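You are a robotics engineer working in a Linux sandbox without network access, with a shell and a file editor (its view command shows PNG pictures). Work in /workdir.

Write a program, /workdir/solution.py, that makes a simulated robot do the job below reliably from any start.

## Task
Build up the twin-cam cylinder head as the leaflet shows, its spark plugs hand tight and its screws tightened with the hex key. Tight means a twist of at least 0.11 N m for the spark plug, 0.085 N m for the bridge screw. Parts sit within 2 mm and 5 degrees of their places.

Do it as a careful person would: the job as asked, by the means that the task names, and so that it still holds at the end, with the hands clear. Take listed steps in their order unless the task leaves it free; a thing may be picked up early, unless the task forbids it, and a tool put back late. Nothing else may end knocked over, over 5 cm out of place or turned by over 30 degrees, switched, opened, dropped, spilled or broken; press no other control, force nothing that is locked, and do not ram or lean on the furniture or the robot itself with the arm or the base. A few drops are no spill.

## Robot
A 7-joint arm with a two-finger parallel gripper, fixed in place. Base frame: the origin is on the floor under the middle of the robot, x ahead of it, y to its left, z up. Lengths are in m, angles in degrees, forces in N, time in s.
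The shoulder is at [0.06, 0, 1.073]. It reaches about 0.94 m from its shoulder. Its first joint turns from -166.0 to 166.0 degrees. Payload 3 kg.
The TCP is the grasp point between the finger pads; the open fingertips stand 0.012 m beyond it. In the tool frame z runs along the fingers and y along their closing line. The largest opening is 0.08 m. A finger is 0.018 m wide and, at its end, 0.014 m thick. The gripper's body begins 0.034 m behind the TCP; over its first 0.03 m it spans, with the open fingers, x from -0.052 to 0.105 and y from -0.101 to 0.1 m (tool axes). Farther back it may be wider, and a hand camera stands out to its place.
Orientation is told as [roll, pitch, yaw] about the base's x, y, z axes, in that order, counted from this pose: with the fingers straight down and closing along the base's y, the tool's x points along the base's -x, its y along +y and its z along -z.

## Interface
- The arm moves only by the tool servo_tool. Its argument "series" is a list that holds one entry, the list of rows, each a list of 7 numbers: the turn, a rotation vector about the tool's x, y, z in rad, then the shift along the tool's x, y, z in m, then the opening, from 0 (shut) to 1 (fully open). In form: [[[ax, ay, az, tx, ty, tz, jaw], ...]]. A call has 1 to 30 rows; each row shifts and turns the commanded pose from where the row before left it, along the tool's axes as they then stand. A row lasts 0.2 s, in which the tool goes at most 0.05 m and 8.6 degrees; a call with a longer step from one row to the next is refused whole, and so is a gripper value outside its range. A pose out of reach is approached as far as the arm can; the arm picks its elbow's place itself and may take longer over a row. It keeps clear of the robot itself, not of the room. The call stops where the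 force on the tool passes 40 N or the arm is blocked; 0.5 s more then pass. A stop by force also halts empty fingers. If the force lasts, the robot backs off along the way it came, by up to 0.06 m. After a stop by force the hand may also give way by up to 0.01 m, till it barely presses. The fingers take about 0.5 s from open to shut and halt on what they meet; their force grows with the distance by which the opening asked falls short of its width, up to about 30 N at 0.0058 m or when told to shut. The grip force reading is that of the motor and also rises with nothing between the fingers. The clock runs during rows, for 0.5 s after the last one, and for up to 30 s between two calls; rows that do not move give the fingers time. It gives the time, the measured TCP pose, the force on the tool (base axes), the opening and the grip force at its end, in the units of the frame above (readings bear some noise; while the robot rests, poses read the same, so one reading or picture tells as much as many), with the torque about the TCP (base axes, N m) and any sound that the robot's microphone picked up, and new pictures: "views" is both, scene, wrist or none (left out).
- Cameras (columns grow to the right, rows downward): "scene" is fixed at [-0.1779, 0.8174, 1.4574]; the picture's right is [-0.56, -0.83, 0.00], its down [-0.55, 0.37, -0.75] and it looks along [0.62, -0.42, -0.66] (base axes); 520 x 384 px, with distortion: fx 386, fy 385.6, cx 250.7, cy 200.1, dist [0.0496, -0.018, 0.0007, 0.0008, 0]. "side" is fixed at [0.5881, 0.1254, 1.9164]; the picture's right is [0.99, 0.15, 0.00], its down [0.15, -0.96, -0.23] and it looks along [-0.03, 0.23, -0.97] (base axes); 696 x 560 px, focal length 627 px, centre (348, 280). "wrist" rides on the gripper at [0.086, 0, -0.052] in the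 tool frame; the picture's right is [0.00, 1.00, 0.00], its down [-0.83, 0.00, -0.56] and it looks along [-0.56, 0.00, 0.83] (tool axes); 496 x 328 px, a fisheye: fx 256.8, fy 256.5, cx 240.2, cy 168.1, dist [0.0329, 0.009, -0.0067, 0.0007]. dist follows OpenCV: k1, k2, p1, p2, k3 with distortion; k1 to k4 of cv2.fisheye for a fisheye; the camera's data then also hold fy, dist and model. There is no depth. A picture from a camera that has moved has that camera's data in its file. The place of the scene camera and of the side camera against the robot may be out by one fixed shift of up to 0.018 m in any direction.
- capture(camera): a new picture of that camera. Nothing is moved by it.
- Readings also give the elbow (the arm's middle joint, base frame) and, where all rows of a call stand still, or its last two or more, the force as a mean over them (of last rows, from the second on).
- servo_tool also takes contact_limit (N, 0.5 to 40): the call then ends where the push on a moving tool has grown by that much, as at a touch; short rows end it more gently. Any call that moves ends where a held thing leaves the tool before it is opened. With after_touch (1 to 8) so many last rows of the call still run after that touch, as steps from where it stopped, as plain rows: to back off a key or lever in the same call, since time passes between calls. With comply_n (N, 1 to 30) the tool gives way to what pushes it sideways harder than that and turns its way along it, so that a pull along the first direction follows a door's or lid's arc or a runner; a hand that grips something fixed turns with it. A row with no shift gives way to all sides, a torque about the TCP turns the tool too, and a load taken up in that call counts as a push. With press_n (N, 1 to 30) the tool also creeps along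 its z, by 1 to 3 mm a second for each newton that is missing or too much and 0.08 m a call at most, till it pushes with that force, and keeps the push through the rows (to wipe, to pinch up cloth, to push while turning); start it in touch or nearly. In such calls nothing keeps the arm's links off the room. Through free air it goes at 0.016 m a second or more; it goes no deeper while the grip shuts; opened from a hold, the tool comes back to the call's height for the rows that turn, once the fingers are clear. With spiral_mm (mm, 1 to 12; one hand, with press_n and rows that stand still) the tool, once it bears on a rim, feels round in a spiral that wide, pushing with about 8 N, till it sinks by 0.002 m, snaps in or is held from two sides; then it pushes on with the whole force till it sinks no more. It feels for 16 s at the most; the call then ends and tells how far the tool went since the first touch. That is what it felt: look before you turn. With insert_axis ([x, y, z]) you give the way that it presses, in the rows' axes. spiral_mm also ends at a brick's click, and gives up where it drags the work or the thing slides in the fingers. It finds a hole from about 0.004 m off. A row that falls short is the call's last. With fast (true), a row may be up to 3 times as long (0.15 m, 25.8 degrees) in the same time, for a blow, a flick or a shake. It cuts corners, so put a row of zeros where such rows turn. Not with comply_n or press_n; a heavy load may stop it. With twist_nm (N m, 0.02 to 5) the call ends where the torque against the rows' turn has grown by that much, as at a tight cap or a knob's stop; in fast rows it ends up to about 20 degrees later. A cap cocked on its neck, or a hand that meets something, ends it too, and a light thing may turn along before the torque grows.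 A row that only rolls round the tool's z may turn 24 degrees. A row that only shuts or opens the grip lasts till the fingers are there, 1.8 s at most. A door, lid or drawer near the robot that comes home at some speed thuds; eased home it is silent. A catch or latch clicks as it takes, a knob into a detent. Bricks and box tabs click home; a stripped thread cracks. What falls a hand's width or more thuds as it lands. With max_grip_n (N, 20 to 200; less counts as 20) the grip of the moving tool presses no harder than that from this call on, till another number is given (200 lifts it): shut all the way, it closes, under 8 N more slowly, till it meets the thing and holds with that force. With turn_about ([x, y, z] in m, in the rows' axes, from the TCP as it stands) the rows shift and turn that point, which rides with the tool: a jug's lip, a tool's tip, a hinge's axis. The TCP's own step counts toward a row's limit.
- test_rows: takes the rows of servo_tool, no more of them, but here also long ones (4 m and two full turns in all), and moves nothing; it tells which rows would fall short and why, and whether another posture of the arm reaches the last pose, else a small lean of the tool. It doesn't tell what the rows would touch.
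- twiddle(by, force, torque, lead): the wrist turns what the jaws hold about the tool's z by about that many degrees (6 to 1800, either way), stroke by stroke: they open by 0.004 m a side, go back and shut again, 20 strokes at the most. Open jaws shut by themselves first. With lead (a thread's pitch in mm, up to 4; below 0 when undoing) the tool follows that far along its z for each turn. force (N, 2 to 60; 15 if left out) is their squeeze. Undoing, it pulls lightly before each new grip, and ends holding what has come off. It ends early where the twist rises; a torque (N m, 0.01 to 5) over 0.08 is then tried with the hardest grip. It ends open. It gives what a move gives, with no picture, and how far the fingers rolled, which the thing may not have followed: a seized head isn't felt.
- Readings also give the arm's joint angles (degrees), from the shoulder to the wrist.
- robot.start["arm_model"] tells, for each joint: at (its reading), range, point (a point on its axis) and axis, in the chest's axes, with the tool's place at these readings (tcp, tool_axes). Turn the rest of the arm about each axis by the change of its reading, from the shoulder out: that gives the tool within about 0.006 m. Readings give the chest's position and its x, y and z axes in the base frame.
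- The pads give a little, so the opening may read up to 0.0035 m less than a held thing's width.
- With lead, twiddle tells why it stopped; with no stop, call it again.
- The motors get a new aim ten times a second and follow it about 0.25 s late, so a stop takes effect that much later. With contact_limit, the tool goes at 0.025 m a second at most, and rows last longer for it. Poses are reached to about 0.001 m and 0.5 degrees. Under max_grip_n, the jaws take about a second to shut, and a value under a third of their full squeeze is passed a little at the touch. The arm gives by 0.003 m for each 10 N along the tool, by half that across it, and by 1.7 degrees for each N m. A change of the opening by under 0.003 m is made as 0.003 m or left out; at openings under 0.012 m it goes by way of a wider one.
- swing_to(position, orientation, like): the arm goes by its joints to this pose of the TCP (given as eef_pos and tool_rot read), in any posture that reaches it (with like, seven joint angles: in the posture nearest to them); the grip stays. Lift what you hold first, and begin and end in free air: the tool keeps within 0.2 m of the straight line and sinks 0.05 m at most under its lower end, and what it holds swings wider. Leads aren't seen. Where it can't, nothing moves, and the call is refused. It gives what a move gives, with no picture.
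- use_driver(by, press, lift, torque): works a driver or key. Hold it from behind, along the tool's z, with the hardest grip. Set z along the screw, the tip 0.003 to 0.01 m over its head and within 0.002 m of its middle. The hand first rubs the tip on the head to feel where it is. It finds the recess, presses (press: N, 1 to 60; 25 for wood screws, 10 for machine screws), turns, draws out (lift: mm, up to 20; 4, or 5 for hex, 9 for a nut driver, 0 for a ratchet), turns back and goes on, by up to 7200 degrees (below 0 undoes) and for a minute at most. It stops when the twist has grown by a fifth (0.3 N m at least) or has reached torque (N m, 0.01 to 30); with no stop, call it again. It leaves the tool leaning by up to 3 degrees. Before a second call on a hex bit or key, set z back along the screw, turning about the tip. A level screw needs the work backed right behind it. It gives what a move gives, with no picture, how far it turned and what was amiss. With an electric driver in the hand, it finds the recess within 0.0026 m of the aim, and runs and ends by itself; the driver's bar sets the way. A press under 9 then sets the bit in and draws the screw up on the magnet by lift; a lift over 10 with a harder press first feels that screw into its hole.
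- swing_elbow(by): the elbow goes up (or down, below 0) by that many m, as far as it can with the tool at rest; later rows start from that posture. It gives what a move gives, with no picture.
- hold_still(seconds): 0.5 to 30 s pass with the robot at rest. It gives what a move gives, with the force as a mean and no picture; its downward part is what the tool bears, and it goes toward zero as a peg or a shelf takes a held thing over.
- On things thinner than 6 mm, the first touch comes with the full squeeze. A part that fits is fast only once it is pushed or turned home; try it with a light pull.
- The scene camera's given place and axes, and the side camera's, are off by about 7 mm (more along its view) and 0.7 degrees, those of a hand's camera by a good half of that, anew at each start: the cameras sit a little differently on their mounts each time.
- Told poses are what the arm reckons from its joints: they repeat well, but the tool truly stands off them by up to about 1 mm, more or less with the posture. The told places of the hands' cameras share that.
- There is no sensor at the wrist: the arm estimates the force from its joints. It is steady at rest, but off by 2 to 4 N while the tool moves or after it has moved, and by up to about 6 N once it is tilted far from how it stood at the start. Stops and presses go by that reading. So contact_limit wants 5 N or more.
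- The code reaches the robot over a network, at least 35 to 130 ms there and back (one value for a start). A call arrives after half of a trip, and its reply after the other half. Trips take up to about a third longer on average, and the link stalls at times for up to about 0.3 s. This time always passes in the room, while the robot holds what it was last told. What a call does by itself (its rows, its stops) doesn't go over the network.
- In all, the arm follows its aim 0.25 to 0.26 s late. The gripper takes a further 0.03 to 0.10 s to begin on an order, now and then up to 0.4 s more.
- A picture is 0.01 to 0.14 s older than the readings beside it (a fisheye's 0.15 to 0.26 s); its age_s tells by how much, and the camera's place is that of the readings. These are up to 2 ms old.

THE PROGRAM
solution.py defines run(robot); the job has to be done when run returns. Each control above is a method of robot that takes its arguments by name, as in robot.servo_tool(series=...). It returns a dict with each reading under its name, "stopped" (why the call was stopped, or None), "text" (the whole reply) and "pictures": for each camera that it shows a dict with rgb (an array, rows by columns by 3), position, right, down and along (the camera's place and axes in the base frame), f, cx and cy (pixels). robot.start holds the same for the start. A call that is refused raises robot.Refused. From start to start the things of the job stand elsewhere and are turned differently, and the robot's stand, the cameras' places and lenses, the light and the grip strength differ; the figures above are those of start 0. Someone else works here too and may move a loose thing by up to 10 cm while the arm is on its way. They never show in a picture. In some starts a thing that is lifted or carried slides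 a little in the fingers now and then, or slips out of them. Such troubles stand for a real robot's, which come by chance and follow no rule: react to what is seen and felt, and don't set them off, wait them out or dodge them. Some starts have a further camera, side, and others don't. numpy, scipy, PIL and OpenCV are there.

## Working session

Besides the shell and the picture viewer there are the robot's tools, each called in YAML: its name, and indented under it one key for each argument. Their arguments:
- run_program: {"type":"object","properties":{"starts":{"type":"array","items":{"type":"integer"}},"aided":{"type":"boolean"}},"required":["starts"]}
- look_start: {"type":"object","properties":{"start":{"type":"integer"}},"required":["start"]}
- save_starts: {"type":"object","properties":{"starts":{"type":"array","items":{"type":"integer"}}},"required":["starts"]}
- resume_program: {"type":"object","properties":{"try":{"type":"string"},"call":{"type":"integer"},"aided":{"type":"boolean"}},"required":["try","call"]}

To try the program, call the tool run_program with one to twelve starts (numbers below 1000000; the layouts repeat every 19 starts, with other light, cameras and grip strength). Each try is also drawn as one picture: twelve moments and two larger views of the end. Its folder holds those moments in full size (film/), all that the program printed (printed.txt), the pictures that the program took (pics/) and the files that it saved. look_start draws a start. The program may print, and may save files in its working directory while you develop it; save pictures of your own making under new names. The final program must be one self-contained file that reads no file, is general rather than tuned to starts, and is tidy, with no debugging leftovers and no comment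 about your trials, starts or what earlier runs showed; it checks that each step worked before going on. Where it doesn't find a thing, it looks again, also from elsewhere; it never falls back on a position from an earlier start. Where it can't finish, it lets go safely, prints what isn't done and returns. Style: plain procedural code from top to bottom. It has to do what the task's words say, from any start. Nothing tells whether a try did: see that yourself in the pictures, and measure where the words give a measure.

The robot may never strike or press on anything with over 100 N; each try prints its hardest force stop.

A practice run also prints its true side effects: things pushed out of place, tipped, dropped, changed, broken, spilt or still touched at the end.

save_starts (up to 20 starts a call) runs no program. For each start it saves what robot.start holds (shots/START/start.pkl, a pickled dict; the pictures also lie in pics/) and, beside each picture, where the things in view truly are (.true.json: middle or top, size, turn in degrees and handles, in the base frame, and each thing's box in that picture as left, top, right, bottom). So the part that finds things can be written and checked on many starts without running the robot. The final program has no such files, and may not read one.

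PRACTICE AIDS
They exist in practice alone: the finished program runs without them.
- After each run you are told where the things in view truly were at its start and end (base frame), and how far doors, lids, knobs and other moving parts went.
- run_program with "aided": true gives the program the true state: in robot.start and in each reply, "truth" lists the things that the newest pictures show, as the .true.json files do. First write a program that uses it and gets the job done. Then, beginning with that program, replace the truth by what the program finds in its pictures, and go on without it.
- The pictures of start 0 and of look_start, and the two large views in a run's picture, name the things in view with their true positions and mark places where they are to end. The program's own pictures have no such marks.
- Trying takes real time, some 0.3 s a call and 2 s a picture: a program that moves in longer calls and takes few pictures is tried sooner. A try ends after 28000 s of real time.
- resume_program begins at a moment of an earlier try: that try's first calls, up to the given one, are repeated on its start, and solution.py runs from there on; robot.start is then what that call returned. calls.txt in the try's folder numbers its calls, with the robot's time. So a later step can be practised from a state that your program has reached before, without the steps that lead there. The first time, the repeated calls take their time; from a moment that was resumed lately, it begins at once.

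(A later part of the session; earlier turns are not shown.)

```bash
cd /workdir; cat src/60_plan*
```

```text
# ---------------------------------------------------------------- room for the hand

MAP = np.array([0.8, 0.5])      # half the size of the height map, in the head's frame; a cell is 1 mm wide
PLAY = 0.0035                   # how far an open finger stands off the thing that it takes or leaves


def map_frame(slope):
    """Base frame to map. With a slope, the map is sheared: it shows the room for a hand that comes in aslant."""
    shear = np.eye(4)
    shear[:2, 2] = np.negative(slope)
    return shear @ shift(*MAP, DECK) @ inverse(room['head'])


def heights(thing, slope):
    """The cells of the height map that a thing covers, and its heights there over the bench."""
    key = thing['pose'].tobytes(), slope
    if key not in thing.setdefault('mapped', {}):
        pose = map_frame(slope) @ thing['pose']
        corners = apply(pose, corners_of(thing['kind']))[:, :2]
        low, high = (np.clip(ends * 1000, 0, 2000 * MAP).astype(int)
                     for ends in (corners.min(0), corners.max(0) + 0.002))
        cells = np.mgrid[low[0]:high[0], low[1]:high[1], 1000:1001].transpose(1, 2, 3, 0)[:, :, 0] / 1000
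        top = 1 - cast(SHAPES[thing['kind']], apply(inverse(pose), cells), -inverse(pose)[:3, 2])[0]
        thing['mapped'][key] = np.s_[low[0]:high[0], low[1]:high[1]], top
    return thing['mapped'][key]


def relief(margin, without=None, slope=(0, 0), kinds=tuple(SHAPES)):
    """The height map of all things of these kinds but one, each grown sideways by a margin."""
    level = np.zeros((2000 * MAP).astype(int), np.float32)
    for thing in things:
        if thing is not without and thing is not arm['load'] and thing['kind'] in kinds:
            cells, top = heights(thing, slope)
            level[cells] = np.maximum(level[cells], top)
    disc = cv2.getStructuringElement(cv2.MORPH_ELLIPSE, (int(2000 * margin) + 1,) * 2)
    return cv2.dilate(level, disc), map_frame(slope)


def headroom(terrain, poses, points):
    """For each pose, the least height of its points over a height map."""
    level, poses = terrain[0], np.float32(terrain[1] @ poses)
    at = poses[:, :3, :3] @ np.float32(points).swapaxes(-1, -2) + poses[:, :3, 3:]
    rows, columns = (np.clip(at[:, i] * 1000 + 0.5, 0, level.shape[i] - 1).astype(np.int32) for i in (0, 1))
    return (at[:, 2] - level[rows, columns]).min(1)


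def skin(low, high, step):
    """Points on the faces of a box that is given in mm."""
    axes = [np.linspace(a, b, int(np.ceil((b - a) / step)) + 1) for a, b in zip(low, high)]
    points = np.stack(np.meshgrid(*axes), -1).reshape(-1, 3)
    return points[((points == low) | (points == high)).any(1)] / 1000


FINGER = np.vstack([skin((-9, 0, -6), (9, 14.5, 12), 3.7), skin((-9, 6, -15), (9, 21, -9), 6),
                    skin((-9, 4, -34), (9, 26, -20), 7)])
BODY = np.array([((-20, -101, -68), (20, 101, -34)), ((-35, -101, -100), (35, 101, -75)),
                 ((-52, -22, -82), (-25, 22, -45)), ((30, -19, -100), (108, 19, -66)),
                 ((56, -19, -60), (103, 19, -58)), ((74, -19, -52), (96, 19, -49)),
                 ((-42, -101, -165), (42, 45, -103)), ((-20, 45, -130), (20, 101, -103)),
                 ((-45, -45, -260), (45, 45, -170))])
PALM = np.vstack([skin(*ends, step) for ends, step in zip(BODY, (10, 14, 10, 13, 10, 10, 19, 19, 23))])
BALL = np.array([(x, y, -np.sqrt(0.058 ** 2 - x * x - y * y))
                 for x, y, _ in grid(0.056, 0.056, 0.016).reshape(-1, 3) if np.hypot(x, y) < 0.058])


def fingers(opening):
    return np.vstack([(FINGER + opening / 2 * Y) * [1, side, 1] for side in (-1, 1)])


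def arm_headroom(terrain, joints):
    """The same for the arm's wrist and forearm, whose shell bulges to one side."""
    _, axes, points = chain(joints)
    balls = [points[:, 5] + back * (points[:, 3] - points[:, 5]) + aside * axes[:, 5] for back, aside in
             ((0, -0.005), (0, 0.04), (0, 0.075), (0.15, 0.07), (0.3, 0.07), (0.2, 0), (0.4, 0), (0.7, 0), (1, 0))]
    shell = np.concatenate([ball[:, None] + BALL for ball in balls], 1)
    return headroom(terrain, np.tile(np.eye(4), (len(joints), 1, 1)), shell)


def strain(joints):
    """Grows from zero as a posture comes near the ends of the joints' ranges."""
    low, high = np.array(arm['model']['range']).T
    low[3] = 18
    return (np.clip(1 - np.minimum(joints - low, high - joints) / 25, 0, 1) ** 2).sum(1)


def surroundings(thing, slope=(0, 0)):
    """Height maps without a thing, grown by several margins in mm."""
    return {margin: relief(margin / 1000, thing, slope) for margin in (1, 4, 8, 13)}


def times_among(tools, tried):
    """For each of these tool poses, how many of the tried ones are much the same."""
    return sum((np.linalg.norm(tools[:, :3, 3] - tool[:3, 3], axis=1) < 0.02)
               & (np.abs(tools - tool).max((1, 2)) < 0.3) for tool in tried)


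def tool_costs(tools, openings, maps):
    """How awkward each of these tool poses is; infinity where the hand has no room or the arm does not reach."""
    cost = (angle(tools[:, :3, 2], -Z) / 35) ** 2 + 4 * np.abs(tools[:, 2, 1])
    good = (tools[:, 2, 2] < -0.45) & (np.abs(tools[:, 2, 1]) < 0.72)
    for opening in np.unique(openings[good]):
        some = np.flatnonzero(good & (openings == opening))
        good[some] = headroom(maps[1], tools[some], fingers(opening)) > 0.0004
        some = some[good[some]]
        cost[some] += sum(weight * (headroom(maps[margin], tools[some], fingers(opening)) < 0)
                          for margin, weight in ((4, 1.5), (8, 0.5)))
    good[good] = headroom(maps[4], tools[good], PALM) > 0.002
    if good.any():
        joints, reached = solve_joints(tools[good])
        spare = arm_headroom(maps[8], joints)
        cost[good] += (4 * strain(joints) + np.clip(2 - headroom(maps[13], tools[good], PALM) / 0.004, 0, 2)
                       + np.clip(2 - spare / 0.025, 0, 2))
        good[good] = reached & (spare > 0.01)
    good &= times_among(tools, arm['blocked']) < 2
    return np.where(good, cost + 6 * times_among(tools, arm['failed']), np.inf)


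# ---------------------------------------------------------------- ways to hold things
# A grip is the tool's pose in the thing's frame, the thing's width there, a cost, and what it is good for:
# to fit the thing into its place, to carry it, to drag it between the fingers, or to press on it with shut fingers.

FIT, CARRY, DRAG, PRESS = ANY_USE = 0, 1, 2, 3


def grip(middle, closing, pointing, width, cost, use, within=np.eye(4)):
    """The pads' middle lies at a point given in mm. The hand may take it either way round."""
    axes = np.array([np.cross(closing, pointing), closing, pointing]).T
    pose = frame(axes, np.array(middle) / 1000) @ shift(0, 0, -0.003)
    return [dict(pose=within @ pose @ turn(Z, half), width=width / 1000, cost=cost, use=use,
                 opening=0.0 if use == PRESS else min(width / 1000 + 2 * PLAY, 0.08)) for half in (0, 180)]


def slanted(degrees, toward=X):
    """Down the z axis, leaning toward another axis."""
    return np.sin(np.radians(degrees)) * toward - np.cos(np.radians(degrees)) * Z


def corner(degrees):
    """How far a pad reaches beyond its middle, in mm, when the hand leans by this much."""
    return 9 * (abs(np.sin(np.radians(degrees))) + abs(np.cos(np.radians(degrees))))


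SLANTS = 0, -15, 15, -30, 30, -43, 43


def stem_grips(at, width, depths, fits):
    """Grips across a plug or a screw; the pads reach past its axis by one of the depths."""
    return [g for n, depth in enumerate(depths) for slant in (35, 45, 55, 70, 90, 110, 125, 135)
            for g in grip((depth - corner(slant), 0, at), Y, slanted(slant), width,
                          1.5 * n + (abs(slant - 45) / 20 if fits and slant < 60 else 0),
                          FIT if fits and slant < 60 and n < 2 else CARRY)]


def skew_grips(kind, at, skews, tips, asides=(0,), slants=SLANTS):
    """Grips at an angle to a lying plug or screw, which turns between the pads.

    They take it so far from its middle, the pads stand aside by so much, and the fingertips end at these heights (mm).
    """
    rest, grips = STOCK[kind][1][0], []
    axis = 1000 * apply(rest, (size_of(kind) / 2 + at / 1000) * Z)[2] * Z
    for skew, aside in product(skews, asides):
        within = inverse(rest) @ shift(at / 1000, 0, 0) @ turn(Z, skew)
        points = 1000 * apply(inverse(within), surface_of(kind))
        between = points[abs(points[:, 0] - aside) < 12, 1]
        cost = 3 + abs(np.sin(np.radians(2 * skew))) + abs(aside) / 4
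        for (n, tip), slant in product(enumerate(tips), slants):
            middle = np.array([aside, (between.min() + between.max()) / 2, tip + corner(slant)])
            if np.abs(apply(turn(Y, slant), middle - axis)[::2]).max() < 7.7:       # the axis lies between the pads
                grips += grip(middle, Y, slanted(slant), np.ceil(np.ptp(between)), cost + n, CARRY, within)
    return grips


def press_grips(points, within=np.eye(4)):
    """The shut fingertips on top of a thing, at one of these points in mm."""
    return [g for point in points for yaw in range(0, 180, 15) for slant in SLANTS
            for g in grip((0, 0, corner(slant)), Y, slanted(slant), 0, 3, PRESS,
                          within @ shift(np.array(point) / 1000) @ turn(Z, yaw) @ shift(offset(slant) / 1000, 0, 0))]


def offset(slant):
    """Where the pads' middle lies, in mm, from the lowest edge of fingertips that lean by this much."""
    return 9 * np.sign(slant) * (np.cos(np.radians(slant)) - abs(np.sin(np.radians(slant))))


def tappet_grips(width):
    return ([g for slant in (0, 10, 20, 30, 40)
             for g in grip((0, 0, 11.7 + corner(slant)), Y, slanted(slant), width, 0, FIT)]
            + [g for x, z, slant in ((0, 14, 15), (0, 14, 30), (0, 14, 45), (-7, 18, 47), (0, 9, 155), (0, 9, 180))
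               for g in grip((x, 0, z), Y, slanted(slant), width, 1 - x / 3, CARRY)]
            + [g for slant in range(45, 136, 15)
               for g in grip((-3, 0, 12 + (90 - slant) / 15), Y, slanted(slant), width, 2, CARRY)]
            + [g for slant in (0, 15) for roll in (-12, 12)
               for g in grip((0, 0, 0), Y, slanted(slant), width + 3, 3, CARRY, shift(0, 0, 0.02) @ turn(X, roll))]
            + [g for slant in (0, 15, 30, 45)
               for g in grip((offset(slant), 0, 24 + corner(slant)), Y, slanted(slant), 0, 3, PRESS)])


def cam_grips(balance):
    """Grips on a camshaft. The farther from its point of balance it is held, the sooner it tips in the fingers."""
    stations = [(-42, z, 0, 17.6, z / 2 + 1, FIT) for z in (-2, 0, 1.5)] + [(-6, -3.5, 0, 17.6, 0, FIT)]
    stations += [(1 if slant > 20 else -4, 0, slant, 17.6, 1 + abs(slant) / 15, FIT) for slant in (0, -15, 15, -30, 30)]
    stations += [(42, 0, 0, 17.6, 5, DRAG), (-88, 0, 0, 22, 5, DRAG), (-86, 0, -20, 22, 5, DRAG)]
    stations += [(90, 0, slant, 22, 5, DRAG) for slant in (20, 0, -20, -40)]
    across = [g for x, z, slant, width, cost, use in stations for roll in (*range(0, 360, 6), -9, -15)
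              for g in grip((x, 0, z), Y, slanted(slant), width,
                            cost + 7 * (abs(x - balance) > 30 and use == FIT), use, turn(X, roll))]
    return across + [g for roll in range(-180, 180, 10)
                     for g in grip((0, 0, 18.3), X, -Z, 61.4, 4, CARRY if abs(roll) < 45 else DRAG, turn(X, roll))]


def bridge_grips(side, use):
    return ([g for at in (0, -14, 14, -26, 26, -45, 45, -62, 62) for slant in SLANTS
             for g in grip((0, at, 3.5 + corner(slant)), X, slanted(slant, Y), 18, abs(at) / 12 + abs(slant) / 30,
                           use if abs(at) < 30 else DRAG, side)]
            + press_grips([(0, at, 18) for at in (0, -45, 45)], side))


def key_grips():
    """Grips across the handle; on its ends, to set a fallen key upright; and for moving the key as it lies."""
    flat, steep = inverse(STOCK['key'][1][1]), SLANTS + (-53, 53)
    return ([g for slant in steep
             for g in grip((0, 0, -3 if slant else 0), Y, slanted(slant), 16.5, 0, CARRY if slant else FIT)]
            + [g for slant in steep for g in grip((0, 0, 0), X, slanted(slant, Y), 73.5, 1, CARRY)]
            + [g for slant in (-55, -45, 45, 55)
               for g in grip((0, -5.7 * np.sign(slant), 0), X, slanted(slant, Y), 73.5, 3, CARRY)]
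            + [g for x in (-22, 22) for slant in SLANTS
               for g in grip((x, 0, 1.5 + corner(slant)), Y, slanted(slant), 19.4, 3, CARRY, flat)]
            + [g for slant in (0, -15, 15)
               for g in grip((0, 23, 1.5 + corner(slant)), X, slanted(slant, Y), 14, 3, CARRY, flat)]
            + [g for y in (45, 70, 90) for slant in SLANTS
               for g in grip((0, y, 1 + corner(slant)), X, slanted(slant, Y), 6, 4, DRAG, flat)]
            + press_grips([(x, 0, 16.4) for x in (0, -22, 22)], flat))


GRIPS = {
    'plug': stem_grips(50, 12, (8.5, 6, 4), True) + stem_grips(27, 21, (8,), False) + stem_grips(59, 12, (6,), False)
            + skew_grips('plug', 7, (-45, -30, -15, 15, 30, 45, 90), (1.5, 6))
            + press_grips([(-11, 0, 20), (12, 0, 16), (25, 0, 16)], inverse(STOCK['plug'][1][0])),
    'screw': stem_grips(27.7, 10, (3.9, 2.5), True) + stem_grips(12, 6, (2.7,), False)
             + skew_grips('screw', 0, range(-75, 91, 15), (0.8, 2.5))
             + skew_grips('screw', 12, (*range(-50, 51, 10), -80, 80, 90), (0.8,), (0, -4, 4, -7, 7),
                          SLANTS + (-36, 36)),
    'large tappet': tappet_grips(30),
    'small tappet': tappet_grips(26),
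    'inlet cam': cam_grips(-44),
    'exhaust cam': cam_grips(-22),
    'bridge': [g for n, side in enumerate(SIDES) for g in bridge_grips(side, CARRY if n else FIT)],
    'key': key_grips(),
}


def sound_grips(kind, grips):
    """Those grips in which the thing keeps clear of the hand's body, and the camera sees the tip of an upright key."""
    points, sound = surface_of(kind), []
    for grip in grips:
        near = 1000 * apply(inverse(grip['pose']), points)
        near = near[near[:, 2] < -30, None]
        if not ((near > BODY[:, 0] - 2) & (near < BODY[:, 1] + 2)).all(2).any():
            eye = apply(grip['pose'], (0.086, 0, -0.052))
            from_above = kind == 'key' and grip['pose'][2, 2] <= -0.5
            if not from_above or np.isinf(cast(SHAPES[kind][:1], eye, unit([0.8 * TIP - eye]))[0]):
                sound.append(grip)
    return sound


GRIPS = {kind: sound_grips(kind, grips) for kind, grips in GRIPS.items()}


def likenesses(kind, pose):
    """All poses in which a thing looks and fits just as in this one."""
    return np.array([pose @ turn(Z, a) for a in range(0, 360, 10 if kind in ROUND else 360 if kind in CAMS else 180)])


def levelled(kind, pose):
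    """A screw whose head lies on the bench is taken as if it lay flat, even where its tip rests on something."""
    head = apply(pose, 0.0277 * Z)
    if kind != 'screw' or abs(pose[2, 2]) > 0.5 or head[2] > room['bench'] + 0.008:
        return pose
    return shift(*head[:2], room['bench']) @ turn(Z, heading(pose[:3, 2])) @ shift(-0.0121, 0, 0) @ STOCK[kind][1][0]


def grip_costs(kind, pose, uses, maps, wanted=True):
    """For each grip on a thing in this pose, its cost and the tool's pose. Only wanted grips with these uses count."""
    poses, openings, costs, use = (np.array([g[key] for g in GRIPS[kind]])
                                   for key in ('pose', 'opening', 'cost', 'use'))
    tools = likenesses(kind, levelled(kind, pose))[:, None] @ poses
    tried = np.zeros(tools.shape[:2], bool) | (np.isin(use, uses) & wanted)
    table = np.full(tried.shape, np.inf)
    table[tried] = tool_costs(tools[tried], np.broadcast_to(openings, tried.shape)[tried], maps)
    return table.min(0) + costs, tools[table.argmin(0), np.arange(len(costs))]
```

```bash
cd /workdir; cat src/50_survey*; cat src/65_move*
```

```text
# ---------------------------------------------------------------- finding things on the bench

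def lying(height, pitch):
    return shift(0, 0, height) @ turn(Y, pitch)


# A bridge may fall on any of its four sides; it is turned over by way of standing on end.
SIDES = np.array([lying(0.009, roll) @ shift(0, 0, -0.009) for roll in range(0, 360, 90)])
ON_END = shift(0, 0, 0.072) @ turn(X, 90) @ shift(0, 0, -0.009)

# For each kind, in the order of the search: how many there are, and the ways in which it rests on the bench.
STOCK = {
    'leaflet': (1, [shift(0, 0, 0)]),
    'key': (1, [shift(0, 0, 0.112), shift(0, 0, 0.0082) @ turn(X, 87)]),
    'inlet cam': (1, [shift(0, 0, 0.036), lying(0.018, 4)]),
    'exhaust cam': (1, [shift(0, 0, 0.036), lying(0.018, 4)]),
    'block': (1, [shift(0, 0, 0)]),
    'rack': (1, [shift(0, 0, 0)]),
    'bridge': (2, list(SIDES[:2])),
    'plug': (2, [lying(0.010, 90) @ shift(0, 0, -0.038)]),
    'large tappet': (4, [shift(0, 0, 0), lying(0.015, 90) @ shift(0, 0, -0.012)]),
    'small tappet': (4, [shift(0, 0, 0), lying(0.013, 90) @ shift(0, 0, -0.012), lying(0.024, 180)]),
    'screw': (4, [lying(0.0043, 84) @ shift(0, 0, -0.0155), lying(0.0306, 180)]),
    'stand': (1, [shift(0, 0, 0)]),
}
CAMS = 'inlet cam', 'exhaust cam'
TAPPETS = 'large tappet', 'small tappet'
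RODS = 'plug', 'screw'
ROUND = TAPPETS + RODS


def hues(rgb):
    """Redness, blueness and brightness, on a log scale."""
    level = np.log(rgb + 2)
    return level[..., 0] - level[..., 1], level[..., 2] - level[..., 1], level.mean(-1)


def learn_wood(cams):
    spots = apply(room['head'], grid(0.5, 0.15, 0.005) - [0, 0.04, DECK])
    seen = [sample(cam['rgb'], project(cam, spots))[sample(cam['clear'], project(cam, spots)) > 0.99] for cam in cams]
    red, blue, _ = hues(np.vstack(seen))
    yellowish = (blue < -0.2) & (red > 0.05) & (red < 0.5)
    room['wood'] = np.percentile(red[yellowish], 40), np.median(blue[yellowish])


def sort_colours(cam):
    """One layer for each colour, told against the bench's wood; all are zero where the picture does not count."""
    red, blue, light = hues(cv2.GaussianBlur(cam['rgb'], (0, 0), 0.6))
    red, blue = red - room['wood'][0], blue - room['wood'][1]
    wooden = np.hypot(red, blue) < 0.06
    light = light - (np.clip(np.median(light[wooden]), 4.3, 5.0) if wooden.sum() > 2000 else 4.7)
    grey, lit, dark = blue - red > 0.28, light > -1.3, light < -1.05
    label = np.select([red > 0.5, lit & (blue > 0.65), lit & (red < -0.38) & (blue < 0.28), dark & (blue - red < -0.2),
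                       dark | (grey & (light < -0.55)), grey, blue > 0.15, red > 0.07],
                      [RED, BLUE, GREEN, SHADE, BLACK, STEEL, FLOOR, BROWN], WOOD)
    cam['colours'] = np.eye(len(COLOURS), dtype=np.float32)[label] * cam['clear'][..., None]


def blank_out(cams, thing, spared=(BROWN, GREEN)):
    """Take a thing that is known out of the pictures' colour layers. Bases, on which others may lie, are spared."""
    for cam in cams:
        cam['colours'][covered(cam, thing['kind'], thing['pose'], 1, spared)] = 0


def colour_map(cams, spots):
    """The share of each colour at a grid of points, from the pictures that look most squarely down on them."""
    votes = np.zeros(spots.shape[:2] + (len(COLOURS),), np.float32)
    for cam in cams:
        square = np.clip(-unit(spots - cam['pose'][:3, 3])[..., 2], 0, 1)
        rows, columns = np.flatnonzero((square > 0.55).any(1)), np.flatnonzero((square > 0.55).any(0))
        if len(rows):
            part = np.s_[rows[0]:rows[-1] + 1, columns[0]:columns[-1] + 1]
            votes[part] += sample(cam['colours'], project(cam, spots[part])) * square[part][..., None] ** 12
    return votes / (votes.sum(2, keepdims=True) + 0.002)


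def top_view(kind, rest, step):
    """A resting thing from above, as weights for its colours and for the rim around it, and its mean height."""
    corners = apply(rest, corners_of(kind))
    half = step * np.ceil((np.linalg.norm(corners[:, :2], axis=1).max() + 0.007) / step)
    above = grid(half, half, step) + Z
    far, colour = cast(SHAPES[kind], apply(inverse(rest), above), -rest[2, :3])
    inside = np.isfinite(far)
    if kind == 'leaflet':
        inside &= above[..., 1] < 0.03
    colour[(colour == WHITE) | (colour == MIRROR)] = STEEL
    gap = step * cv2.distanceTransform(np.uint8(~inside), cv2.DIST_L2, 3)
    layers = {c: inside & (colour == c) for c in np.unique(colour[inside])}
    layers['rim'] = (gap > 0.0025) & (gap < 0.007) & ~np.isfinite(far)
    total = sum(layer.sum() ** 0.5 for layer in layers.values())
    return {c: np.float32(layer / layer.sum() ** 0.5 / total) for c, layer in layers.items()}, np.mean(1 - far[inside])


def likely_poses(cams, kind, zone):
    """Where the pictures look like a thing of this kind, as scores and poses, the best first."""
    found, step = [], 0.0015 if size_of(kind) < 0.1 else 0.003
    for rest in STOCK[kind][1]:
        layers, height = top_view(kind, rest, step)
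        spots = apply(zone['pose'], grid(*zone['half'], step) + height * Z)
        shares = colour_map(cams, spots)
        unknown = 1 - shares.sum(2)
        shares[..., BLACK] += shares[..., SHADE] * (kind != 'screw')        # a strip of shaded wood has a screw's size
        maps = {c: shares[..., c] for c in layers if c != 'rim'}
        bases = 0 if BROWN in maps else shares[..., BROWN] + 0.5 * shares[..., FLOOR]
        maps['rim'] = shares[..., WOOD] + shares[..., GREEN] + bases
        size = len(layers['rim'])
        best, best_yaw = np.zeros(unknown.shape), np.zeros(unknown.shape)
        yaws = range(-20, 21, 2) if kind == 'leaflet' else range(0, 360, 10 if size_of(kind) < 0.1 else 4)
        for yaw in [0] if kind in ROUND and abs(rest[2, 2]) > 0.9 else yaws:
            turned = cv2.getRotationMatrix2D((size // 2, size // 2), -yaw, 1)
            score = sum(cv2.filter2D(maps[c] + 0.5 * unknown, -1, cv2.warpAffine(layer, turned, (size, size)))
                        for c, layer in layers.items())
            best_yaw[score > best] = yaw
            best = np.maximum(best, score)
        for _ in range(STOCK[kind][0] + 3):
            row, column = np.unravel_index(best.argmax(), best.shape)
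            spot = shift(spots[row, column] - height * Z) @ frame(zone['pose'][:3, :3])
            found.append((best[row, column], spot @ turn(Z, best_yaw[row, column]) @ rest))
            cv2.circle(best, (int(column), int(row)), 8, 0, -1)
    return sorted(found, key=lambda item: -item[0])


def best_views(cams, kind, pose, n=4):
    """The pictures that show a thing best, without what other things hide."""
    points = apply(pose, corners_of(kind)[::3])[None]
    views = [dict(cam, clear=cam['colours'].sum(2)) for cam in cams]
    merits = [sample(view['clear'], project(view, points)).mean()
              / np.linalg.norm(view['pose'][:3, 3] - pose[:3, 3]) ** 2 for view in views]
    return [views[i] for i in np.argsort(merits)[::-1][:n] if merits[i] > 0.35 * max(merits)]


def upright(kind, pose):
    """A round thing's pose, turned about its own axis so that its y axis is level."""
    if kind not in ROUND:
        return pose
    down = -pose[2, :3] if abs(pose[2, 2]) < 0.9 else pose[0, :3]
    return pose @ turn(Z, heading(down))


def refit(views, thing, rise=0.0002, tilt=0.1, reaches=(6, 4, 2.5, 2)):
    """Set a thing's pose by its outline, and tell how well that fits. Its height and tilt may be out by so much."""
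    kind, pose = thing['kind'], thing['pose']
    pose, share = fit_pose(views, outline_among(thing, pose), pose, (0.005, 0.005, rise, tilt, tilt, 5), reaches,
                           shift(middle_of(kind, pose)))
    thing['pose'] = upright(kind, pose)
    return share


def fit_roll(views, thing, rolls):
    """Turn a camshaft about its axis so that its lobes stand as the pictures show them."""
    tries = []
    for roll in rolls:
        pose = thing['pose'] @ turn(X, roll)
        outline = outline_among(thing, pose)

        def lobes(eye):
            marks = outline(eye)
            return marks[(abs(marks[:, 0]) < 0.07) & (np.hypot(marks[:, 1], marks[:, 2]) > 0.0115)]

        tries.append(fit_pose(views, lobes, pose, (1e-4, 1e-4, 1e-4, 8, 0.01, 0.01), (3, 2), pose))
    thing['pose'] = max(tries, key=lambda item: item[1])[0]


def lies_flat(thing):
    """Whether there is bare bench under all of a thing."""
    return headroom(relief(0.001, thing), thing['pose'][None], surface_of(thing['kind'])) > apply(
        thing['pose'], surface_of(thing['kind']))[:, 2].min() - room['bench'] - 0.001


def gap_under(thing):
    """How far a thing's lowest points are over what lies beneath them; below zero if they are sunk into it."""
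    points = apply(thing['pose'], corners_of(thing['kind']))
    above = points[points[:, 2] < points[:, 2].min() + 0.001] + 0.012 * Z
    falls = [cast(SHAPES[other['kind']], apply(inverse(other['pose']), above), -other['pose'][2, :3])[0].min()
             for other in things if other is not thing and other is not arm['load']]
    return min(above[:, 2].min() - room['bench'], *falls) - 0.012


def own_outline(view, thing):
    return outline_of(SHAPES[thing['kind']], apply(inverse(thing['pose']), view['pose'][:3, 3]), thing['pose'][2, :3])


def rough_fit(views, thing):
    """Shift a thing's pose, and tip that of a lying rod, to where its outline lies on the strongest edges."""
    kind, pose = thing['kind'], thing['pose']
    middle, rod = shift(middle_of(kind, pose)), kind in RODS and abs(pose[2, 2]) < 0.5
    tipped = [middle @ turn(pose[:3, 1], tip) @ inverse(middle) @ pose for tip in ((0, -15, 15) if rod else (0,))]
    steps = np.mgrid[-7.5:8:1.5, -7.5:8:1.5, -3:np.clip(3 - 1000 * gap_under(thing), 7, 24):1.5].reshape(3, -1).T / 1000
    poses = np.repeat(tipped, len(steps), 0)
    poses[:, :3, 3] += np.tile(steps, (len(tipped), 1))
    outlines = [(view, own_outline(view, thing)) for view in views]
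    scores = sum(edge_strength(view, marks[::1 + len(marks) // 80], poses).mean(1) for view, marks in outlines)
    thing['pose'] = poses[np.argmax(scores)]


def shown(views, thing):
    """One if the pictures show enough of a thing's outline, and less if it is mostly hidden."""
    outline, pose = outline_among(thing, thing['pose']), thing['pose']
    marks = [outline(apply(inverse(pose), view['pose'][:3, 3])) for view in views]
    seen = sum(sample(view['clear'], project(view, apply(pose, some[None, :, :3]))).sum()
               for view, some in zip(views, marks) if len(some))
    return min(1, seen / sum(len(own_outline(view, thing)) for view in views) / 0.5)


def locate(views, thing):
    """A thing's exact pose from several pictures, and how well its outline fits."""
    kind, first = thing['kind'], thing['pose']
    if kind not in GRIPS:
        return refit(views, thing)
    if kind == 'bridge' and abs(first[2, 1]) < 0.5:
        first = max(first @ SIDES, key=lambda pose: refit(views, dict(thing, pose=pose), reaches=(9, 6, 4, 2)))
    tries = []
    for coarse in (False, True):
        thing['pose'] = first
        if coarse:
            rough_fit(views, thing)
        tries.append((refit(views, thing, 0.003, 6, (9, 6, 4, 2.5, 2)[coarse:]) * shown(views, thing), thing['pose']))
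        if tries[-1][0] > 0.8:
            break
    share, thing['pose'] = max(tries, key=lambda item: item[0])
    if kind in CAMS:
        fit_roll(views, thing, range(0, 360, 20))
    if kind in CAMS or kind == 'key' and first[2, 2] > 0.9:
        return refit(views, thing, 0.001, 3)
    start, end = (middle_of(kind, pose) * [1, 1, 0] for pose in (first, thing['pose']))
    yaw = heading((thing['pose'] @ inverse(first))[:3, 0])
    flat = dict(thing, pose=shift(end) @ turn(Z, yaw) @ shift(-start) @ first)
    flat_share = refit(views, flat) * shown(views, flat)
    on_end = kind == 'screw' and first[2, 2] < -0.9
    if flat_share > share - 0.15 or abs(gap_under(thing)) > 0.003 or on_end:
        share, thing['pose'] = flat_share, flat['pose']
    return 0.0 if on_end and not lies_flat(thing) else share


def of_kind(kind):
    return [thing for thing in things if thing['kind'] == kind]


def missing():
    return [kind for kind in STOCK if len(of_kind(kind)) < STOCK[kind][0]]


def add_thing(cams, thing):
    things.append(thing)
    blank_out(cams, thing)


def forget(thing):
    things[:] = [other for other in things if other is not thing]


def search(cams, zone, guesses=()):
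    """Look through pictures for all that is missing. Guesses are things that may still be where they were."""
    for cam in cams:
        sort_colours(cam)
    for thing in things:
        if thing is not arm['load']:
            blank_out(cams, thing)
    for kind in missing():
        if kind == 'stand':
            for base in of_kind('block') + of_kind('rack'):
                blank_out(cams, base, ())
        poses = [pose for score, pose in likely_poses(cams, kind, zone) if score > (0.55 if kind in CAMS else 0.62)]
        poses += [thing['pose'] for thing in guesses if thing['kind'] == kind]
        for needed in (0.7, 0.45):      # the plainest matches are taken first
            for pose in poses:
                apart_by = [np.linalg.norm(middle_of(kind, pose) - middle_of(kind, other['pose']))
                            for other in of_kind(kind)]
                if kind in missing() and min(apart_by, default=1) > 0.01:
                    thing, views = dict(kind=kind, pose=pose, fitted=False), best_views(cams, kind, pose)
                    if len(views) > (kind in GRIPS) and (locate(views, thing) > needed or kind == 'leaflet'):
                        add_thing(cams, thing)


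def overhead(target, height):
    """An easy tool pose whose camera looks down on a point, as squarely as it can."""
    ways = np.array([(spin, lean) for spin in (0, 180) for lean in (-34, -20, 0, 20, 34, 50)])
    views = [viewpoint(target, height, *way) for way in ways]
    joints, reached = solve_joints(views)
    slant = np.array([angle((view @ room['mount'])[:3, 2], -Z) for view in views])
    costs = slant / 15 + 6 * strain(joints) + abs(ways[:, 0] - spin_of(arm['pose'])) / 300 + 100 * ~reached
    return views[costs.argmin()]


def survey(rows):
    """Pictures from above of the bench, along rows of (y, height, x's) in the head's frame."""
    cams = []
    for y, height, xs in rows:
        for x in xs:
            spot = apply(room['head'], (x, y, -DECK))
            if radius(spot) < 0.98:
                spot -= unit((spot - SHOULDER) * [1, 1, 0]) * max(0, radius(spot) - 0.85)
                view = overhead(spot, height)
                spare = min(view[2, 3] - room['bench'] - 0.16,
                            headroom(relief(0.02), view[None], hand_points())[0] - 0.03)
                travel(shift(0, 0, max(0, -spare)) @ view, 0.17)
                cams.append(look())
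    return cams


FIRST_ROWS = [(-0.17, 0.27, np.linspace(-0.51, 0.51, 7)), (-0.02, 0.35, (0.42, 0.25, -0.25, -0.42)),
              (0.12, 0.27, np.linspace(-0.51, 0.51, 7))]
SECOND_ROWS = [(y, 0.22, np.linspace(-0.56, 0.56, 8)) for y in (-0.24, -0.06, 0.17)]


# ---------------------------------------------------------------- getting about

def hand_points():
    """Points on the hand and on what it holds, in the tool's frame."""
    load = [apply(arm['held'], surface_of(arm['load']['kind']))] if arm['load'] else []
    return np.vstack([fingers(arm['opening']), PALM] + load)


def raised(poses, joints, levels):
    """Poses that the arm reaches with these joint angles, at higher levels; drawn in where those are out of reach."""
    steps = np.maximum(0, levels - poses[:, 2, 3])[:, None] * Z
    wrists = chain(joints)[2][:, 5] - SHOULDER + steps
    steps[:, :2] = -1.1 * unit(wrists[:, :2]) * np.maximum(0, np.linalg.norm(wrists, axis=1) - STRETCH)[:, None]
    return np.array([shift(step) @ pose for step, pose in zip(steps, poses)])


def route(goal, height):
    """Poses along the arm's own easy way to a goal, at least this high over the bench, and clear of all things."""
    joints = np.linspace(solve_joints([arm['pose']], [arm['joints']])[0][0], solve_joints([goal])[0][0], 150)
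    fine = chain(joints)[0]
    fine[0], fine[-1] = arm['pose'], goal
    level = np.maximum(fine[:, 2, 3], room['bench'] + height)
    if things:
        ground, to_map = relief(0.02)
        terrain = np.maximum(ground, 0.015), to_map
        clear = np.minimum(headroom(terrain, fine, hand_points()), arm_headroom(terrain, joints) - 0.025)
        level = maximum_filter1d(np.maximum(level, fine[:, 2, 3] + 0.02 - clear), 15)
    fine = raised(fine, joints, np.minimum(np.maximum.accumulate(level), np.maximum.accumulate(level[::-1])[::-1]))
    poses = [fine[0]]
    for pose in fine:
        off, askew = apart(poses[-1], pose)
        if off > 0.03 or askew > 6.3:
            poses.append(pose)
    return poses + [fine[-1]]


def travel(goal, height=0.0):
    """Go over everything on the bench, and down to a pose. If its posture hinders it, the arm swings round high up."""
    try:
        move(*route(goal, height), goal)
    except Trouble:
        check_grip()
        high = raised(np.array([arm['pose'], goal]), np.array([arm['joints'], *solve_joints([goal])[0]]),
                      room['bench'] + 0.34)
        send(rows_along(high[:1]))
        angles = Rotation.from_matrix((high[1] @ DOWN)[:3, :3]).as_euler('xyz', degrees=True)
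        call('swing_to', position=high[1][:3, 3].tolist(), orientation=angles.tolist(),
             like=solve_joints(high[1:])[0][0].tolist())
        move(high[1], goal)
    check_grip()


def make_room(goal):
    """Raise the elbow if the arm, the way it stands, would come too near something at a goal just below."""
    for needed in (0.02, 0.004):
        if arm_headroom(relief(0.008), solve_joints([goal], [arm['joints']])[0])[0] > needed:
            return
        call('swing_elbow', by=0.2)
    raise Trouble('there is no room for the arm')


def pictures_of(place, distance, n, facing=-Z):
    """Pictures of a place from n sides, as unlike as can be, facing about this way and past what the hand holds."""
    views = np.array([viewpoint(place, distance + extra, spin, lean) @ shift(0, 0.07 if arm['load'] else 0, 0)
                      for extra in (0, 0.07) for spin in (-90, 0, 90, 180) for lean in (-20, 0, 20, 35, 50)])
    sights, maps = (views @ room['mount'])[:, :3, 2], surroundings(None)
    costs = tool_costs(views, np.full(len(views), 0.08), maps) + np.repeat([0, 3], len(views) // 2)
    spins = np.array([abs(spin_of(view) - spin_of(arm['pose'])) for view in views])
    costs += angle(sights, facing) / (20 if n > 1 else 5) + spins / 200
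    costs[headroom(maps[13], views, hand_points()) < 0.015] = np.inf
    cams, spread = [], np.full(len(views), 45.0)
    for _ in range(n):
        best = np.argmin(costs - spread / 6)
        if np.isinf(costs[best]):
            raise Trouble('there is no room to look')
        travel(views[best], 0.1)
        cams.append(look())
        spread = np.minimum(spread, angle(sights, sights[best]))
    return cams


def take_stock(rows):
    search(survey(rows), dict(pose=room['head'] @ shift(0, -0.02, -DECK), half=(0.66, 0.32)))


def is_gone(cams, thing):
    """Whether pictures that ought to show a thing's outline do not."""
    outline, pose, seen, shown = outline_among(thing, thing['pose']), thing['pose'], 0, 0
    for cam in cams:
        marks = outline(apply(inverse(pose), cam['pose'][:3, 3]))
        if len(marks):
            seen += edge_strength(cam, marks, pose[None]).sum()
            shown += sample(cam['clear'], project(cam, apply(pose, marks[None, :, :3]))).sum()
    return shown > 30 and seen < 0.2 * shown


def look_round(place, doubted=None):
    """Look afresh at the bench round a place: forget what has gone from there, and search for all that is missing."""
    below = np.array([*place[:2], room['bench']])
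    cams = pictures_of(below, 0.24 + np.clip(place[2] - room['bench'] - 0.02, 0, 0.06), 3)
    gone = []
    for thing in things:
        near = thing['kind'] != 'leaflet' and np.linalg.norm((thing['pose'][:3, 3] - below)[:2]) < 0.18
        if not thing['fitted'] and thing is not arm['load'] and (thing is doubted or near and is_gone(cams, thing)):
            gone.append(thing)
    for thing in gone:
        forget(thing)
    tall = [thing for thing in gone if middle_of(thing['kind'], thing['pose'])[2] > room['bench'] + 0.05]
    search(cams, dict(pose=shift(below), half=(0.24, 0.24)), tall)
    for thing in gone:
        if thing['kind'] in missing():
            x, y, _ = apply(inverse(room['head']), middle_of(thing['kind'], thing['pose']))
            cams = survey([(np.clip(y + aside, -0.25, 0.15), 0.28, x + aside * np.array([-1, 1]))
                           for aside in (-0.09, 0.09)])
            search(cams, dict(pose=room['head'] @ shift(x, y, -DECK), half=(0.3, 0.3)))


def find_again(thing):
    """A thing may not be where it was thought to be: look for it near there."""
    look_round(middle_of(thing['kind'], thing['pose']), thing)


def loose(kind):
    """The things of a kind that are not fitted. If none is known, the whole bench is searched."""
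    for rows in (FIRST_ROWS, SECOND_ROWS, None):
        found = [thing for thing in of_kind(kind) if not thing['fitted']]
        if found:
            return found
        if rows is None:
            raise Lost('no %s is to be found' % kind)
        take_stock(rows)
```

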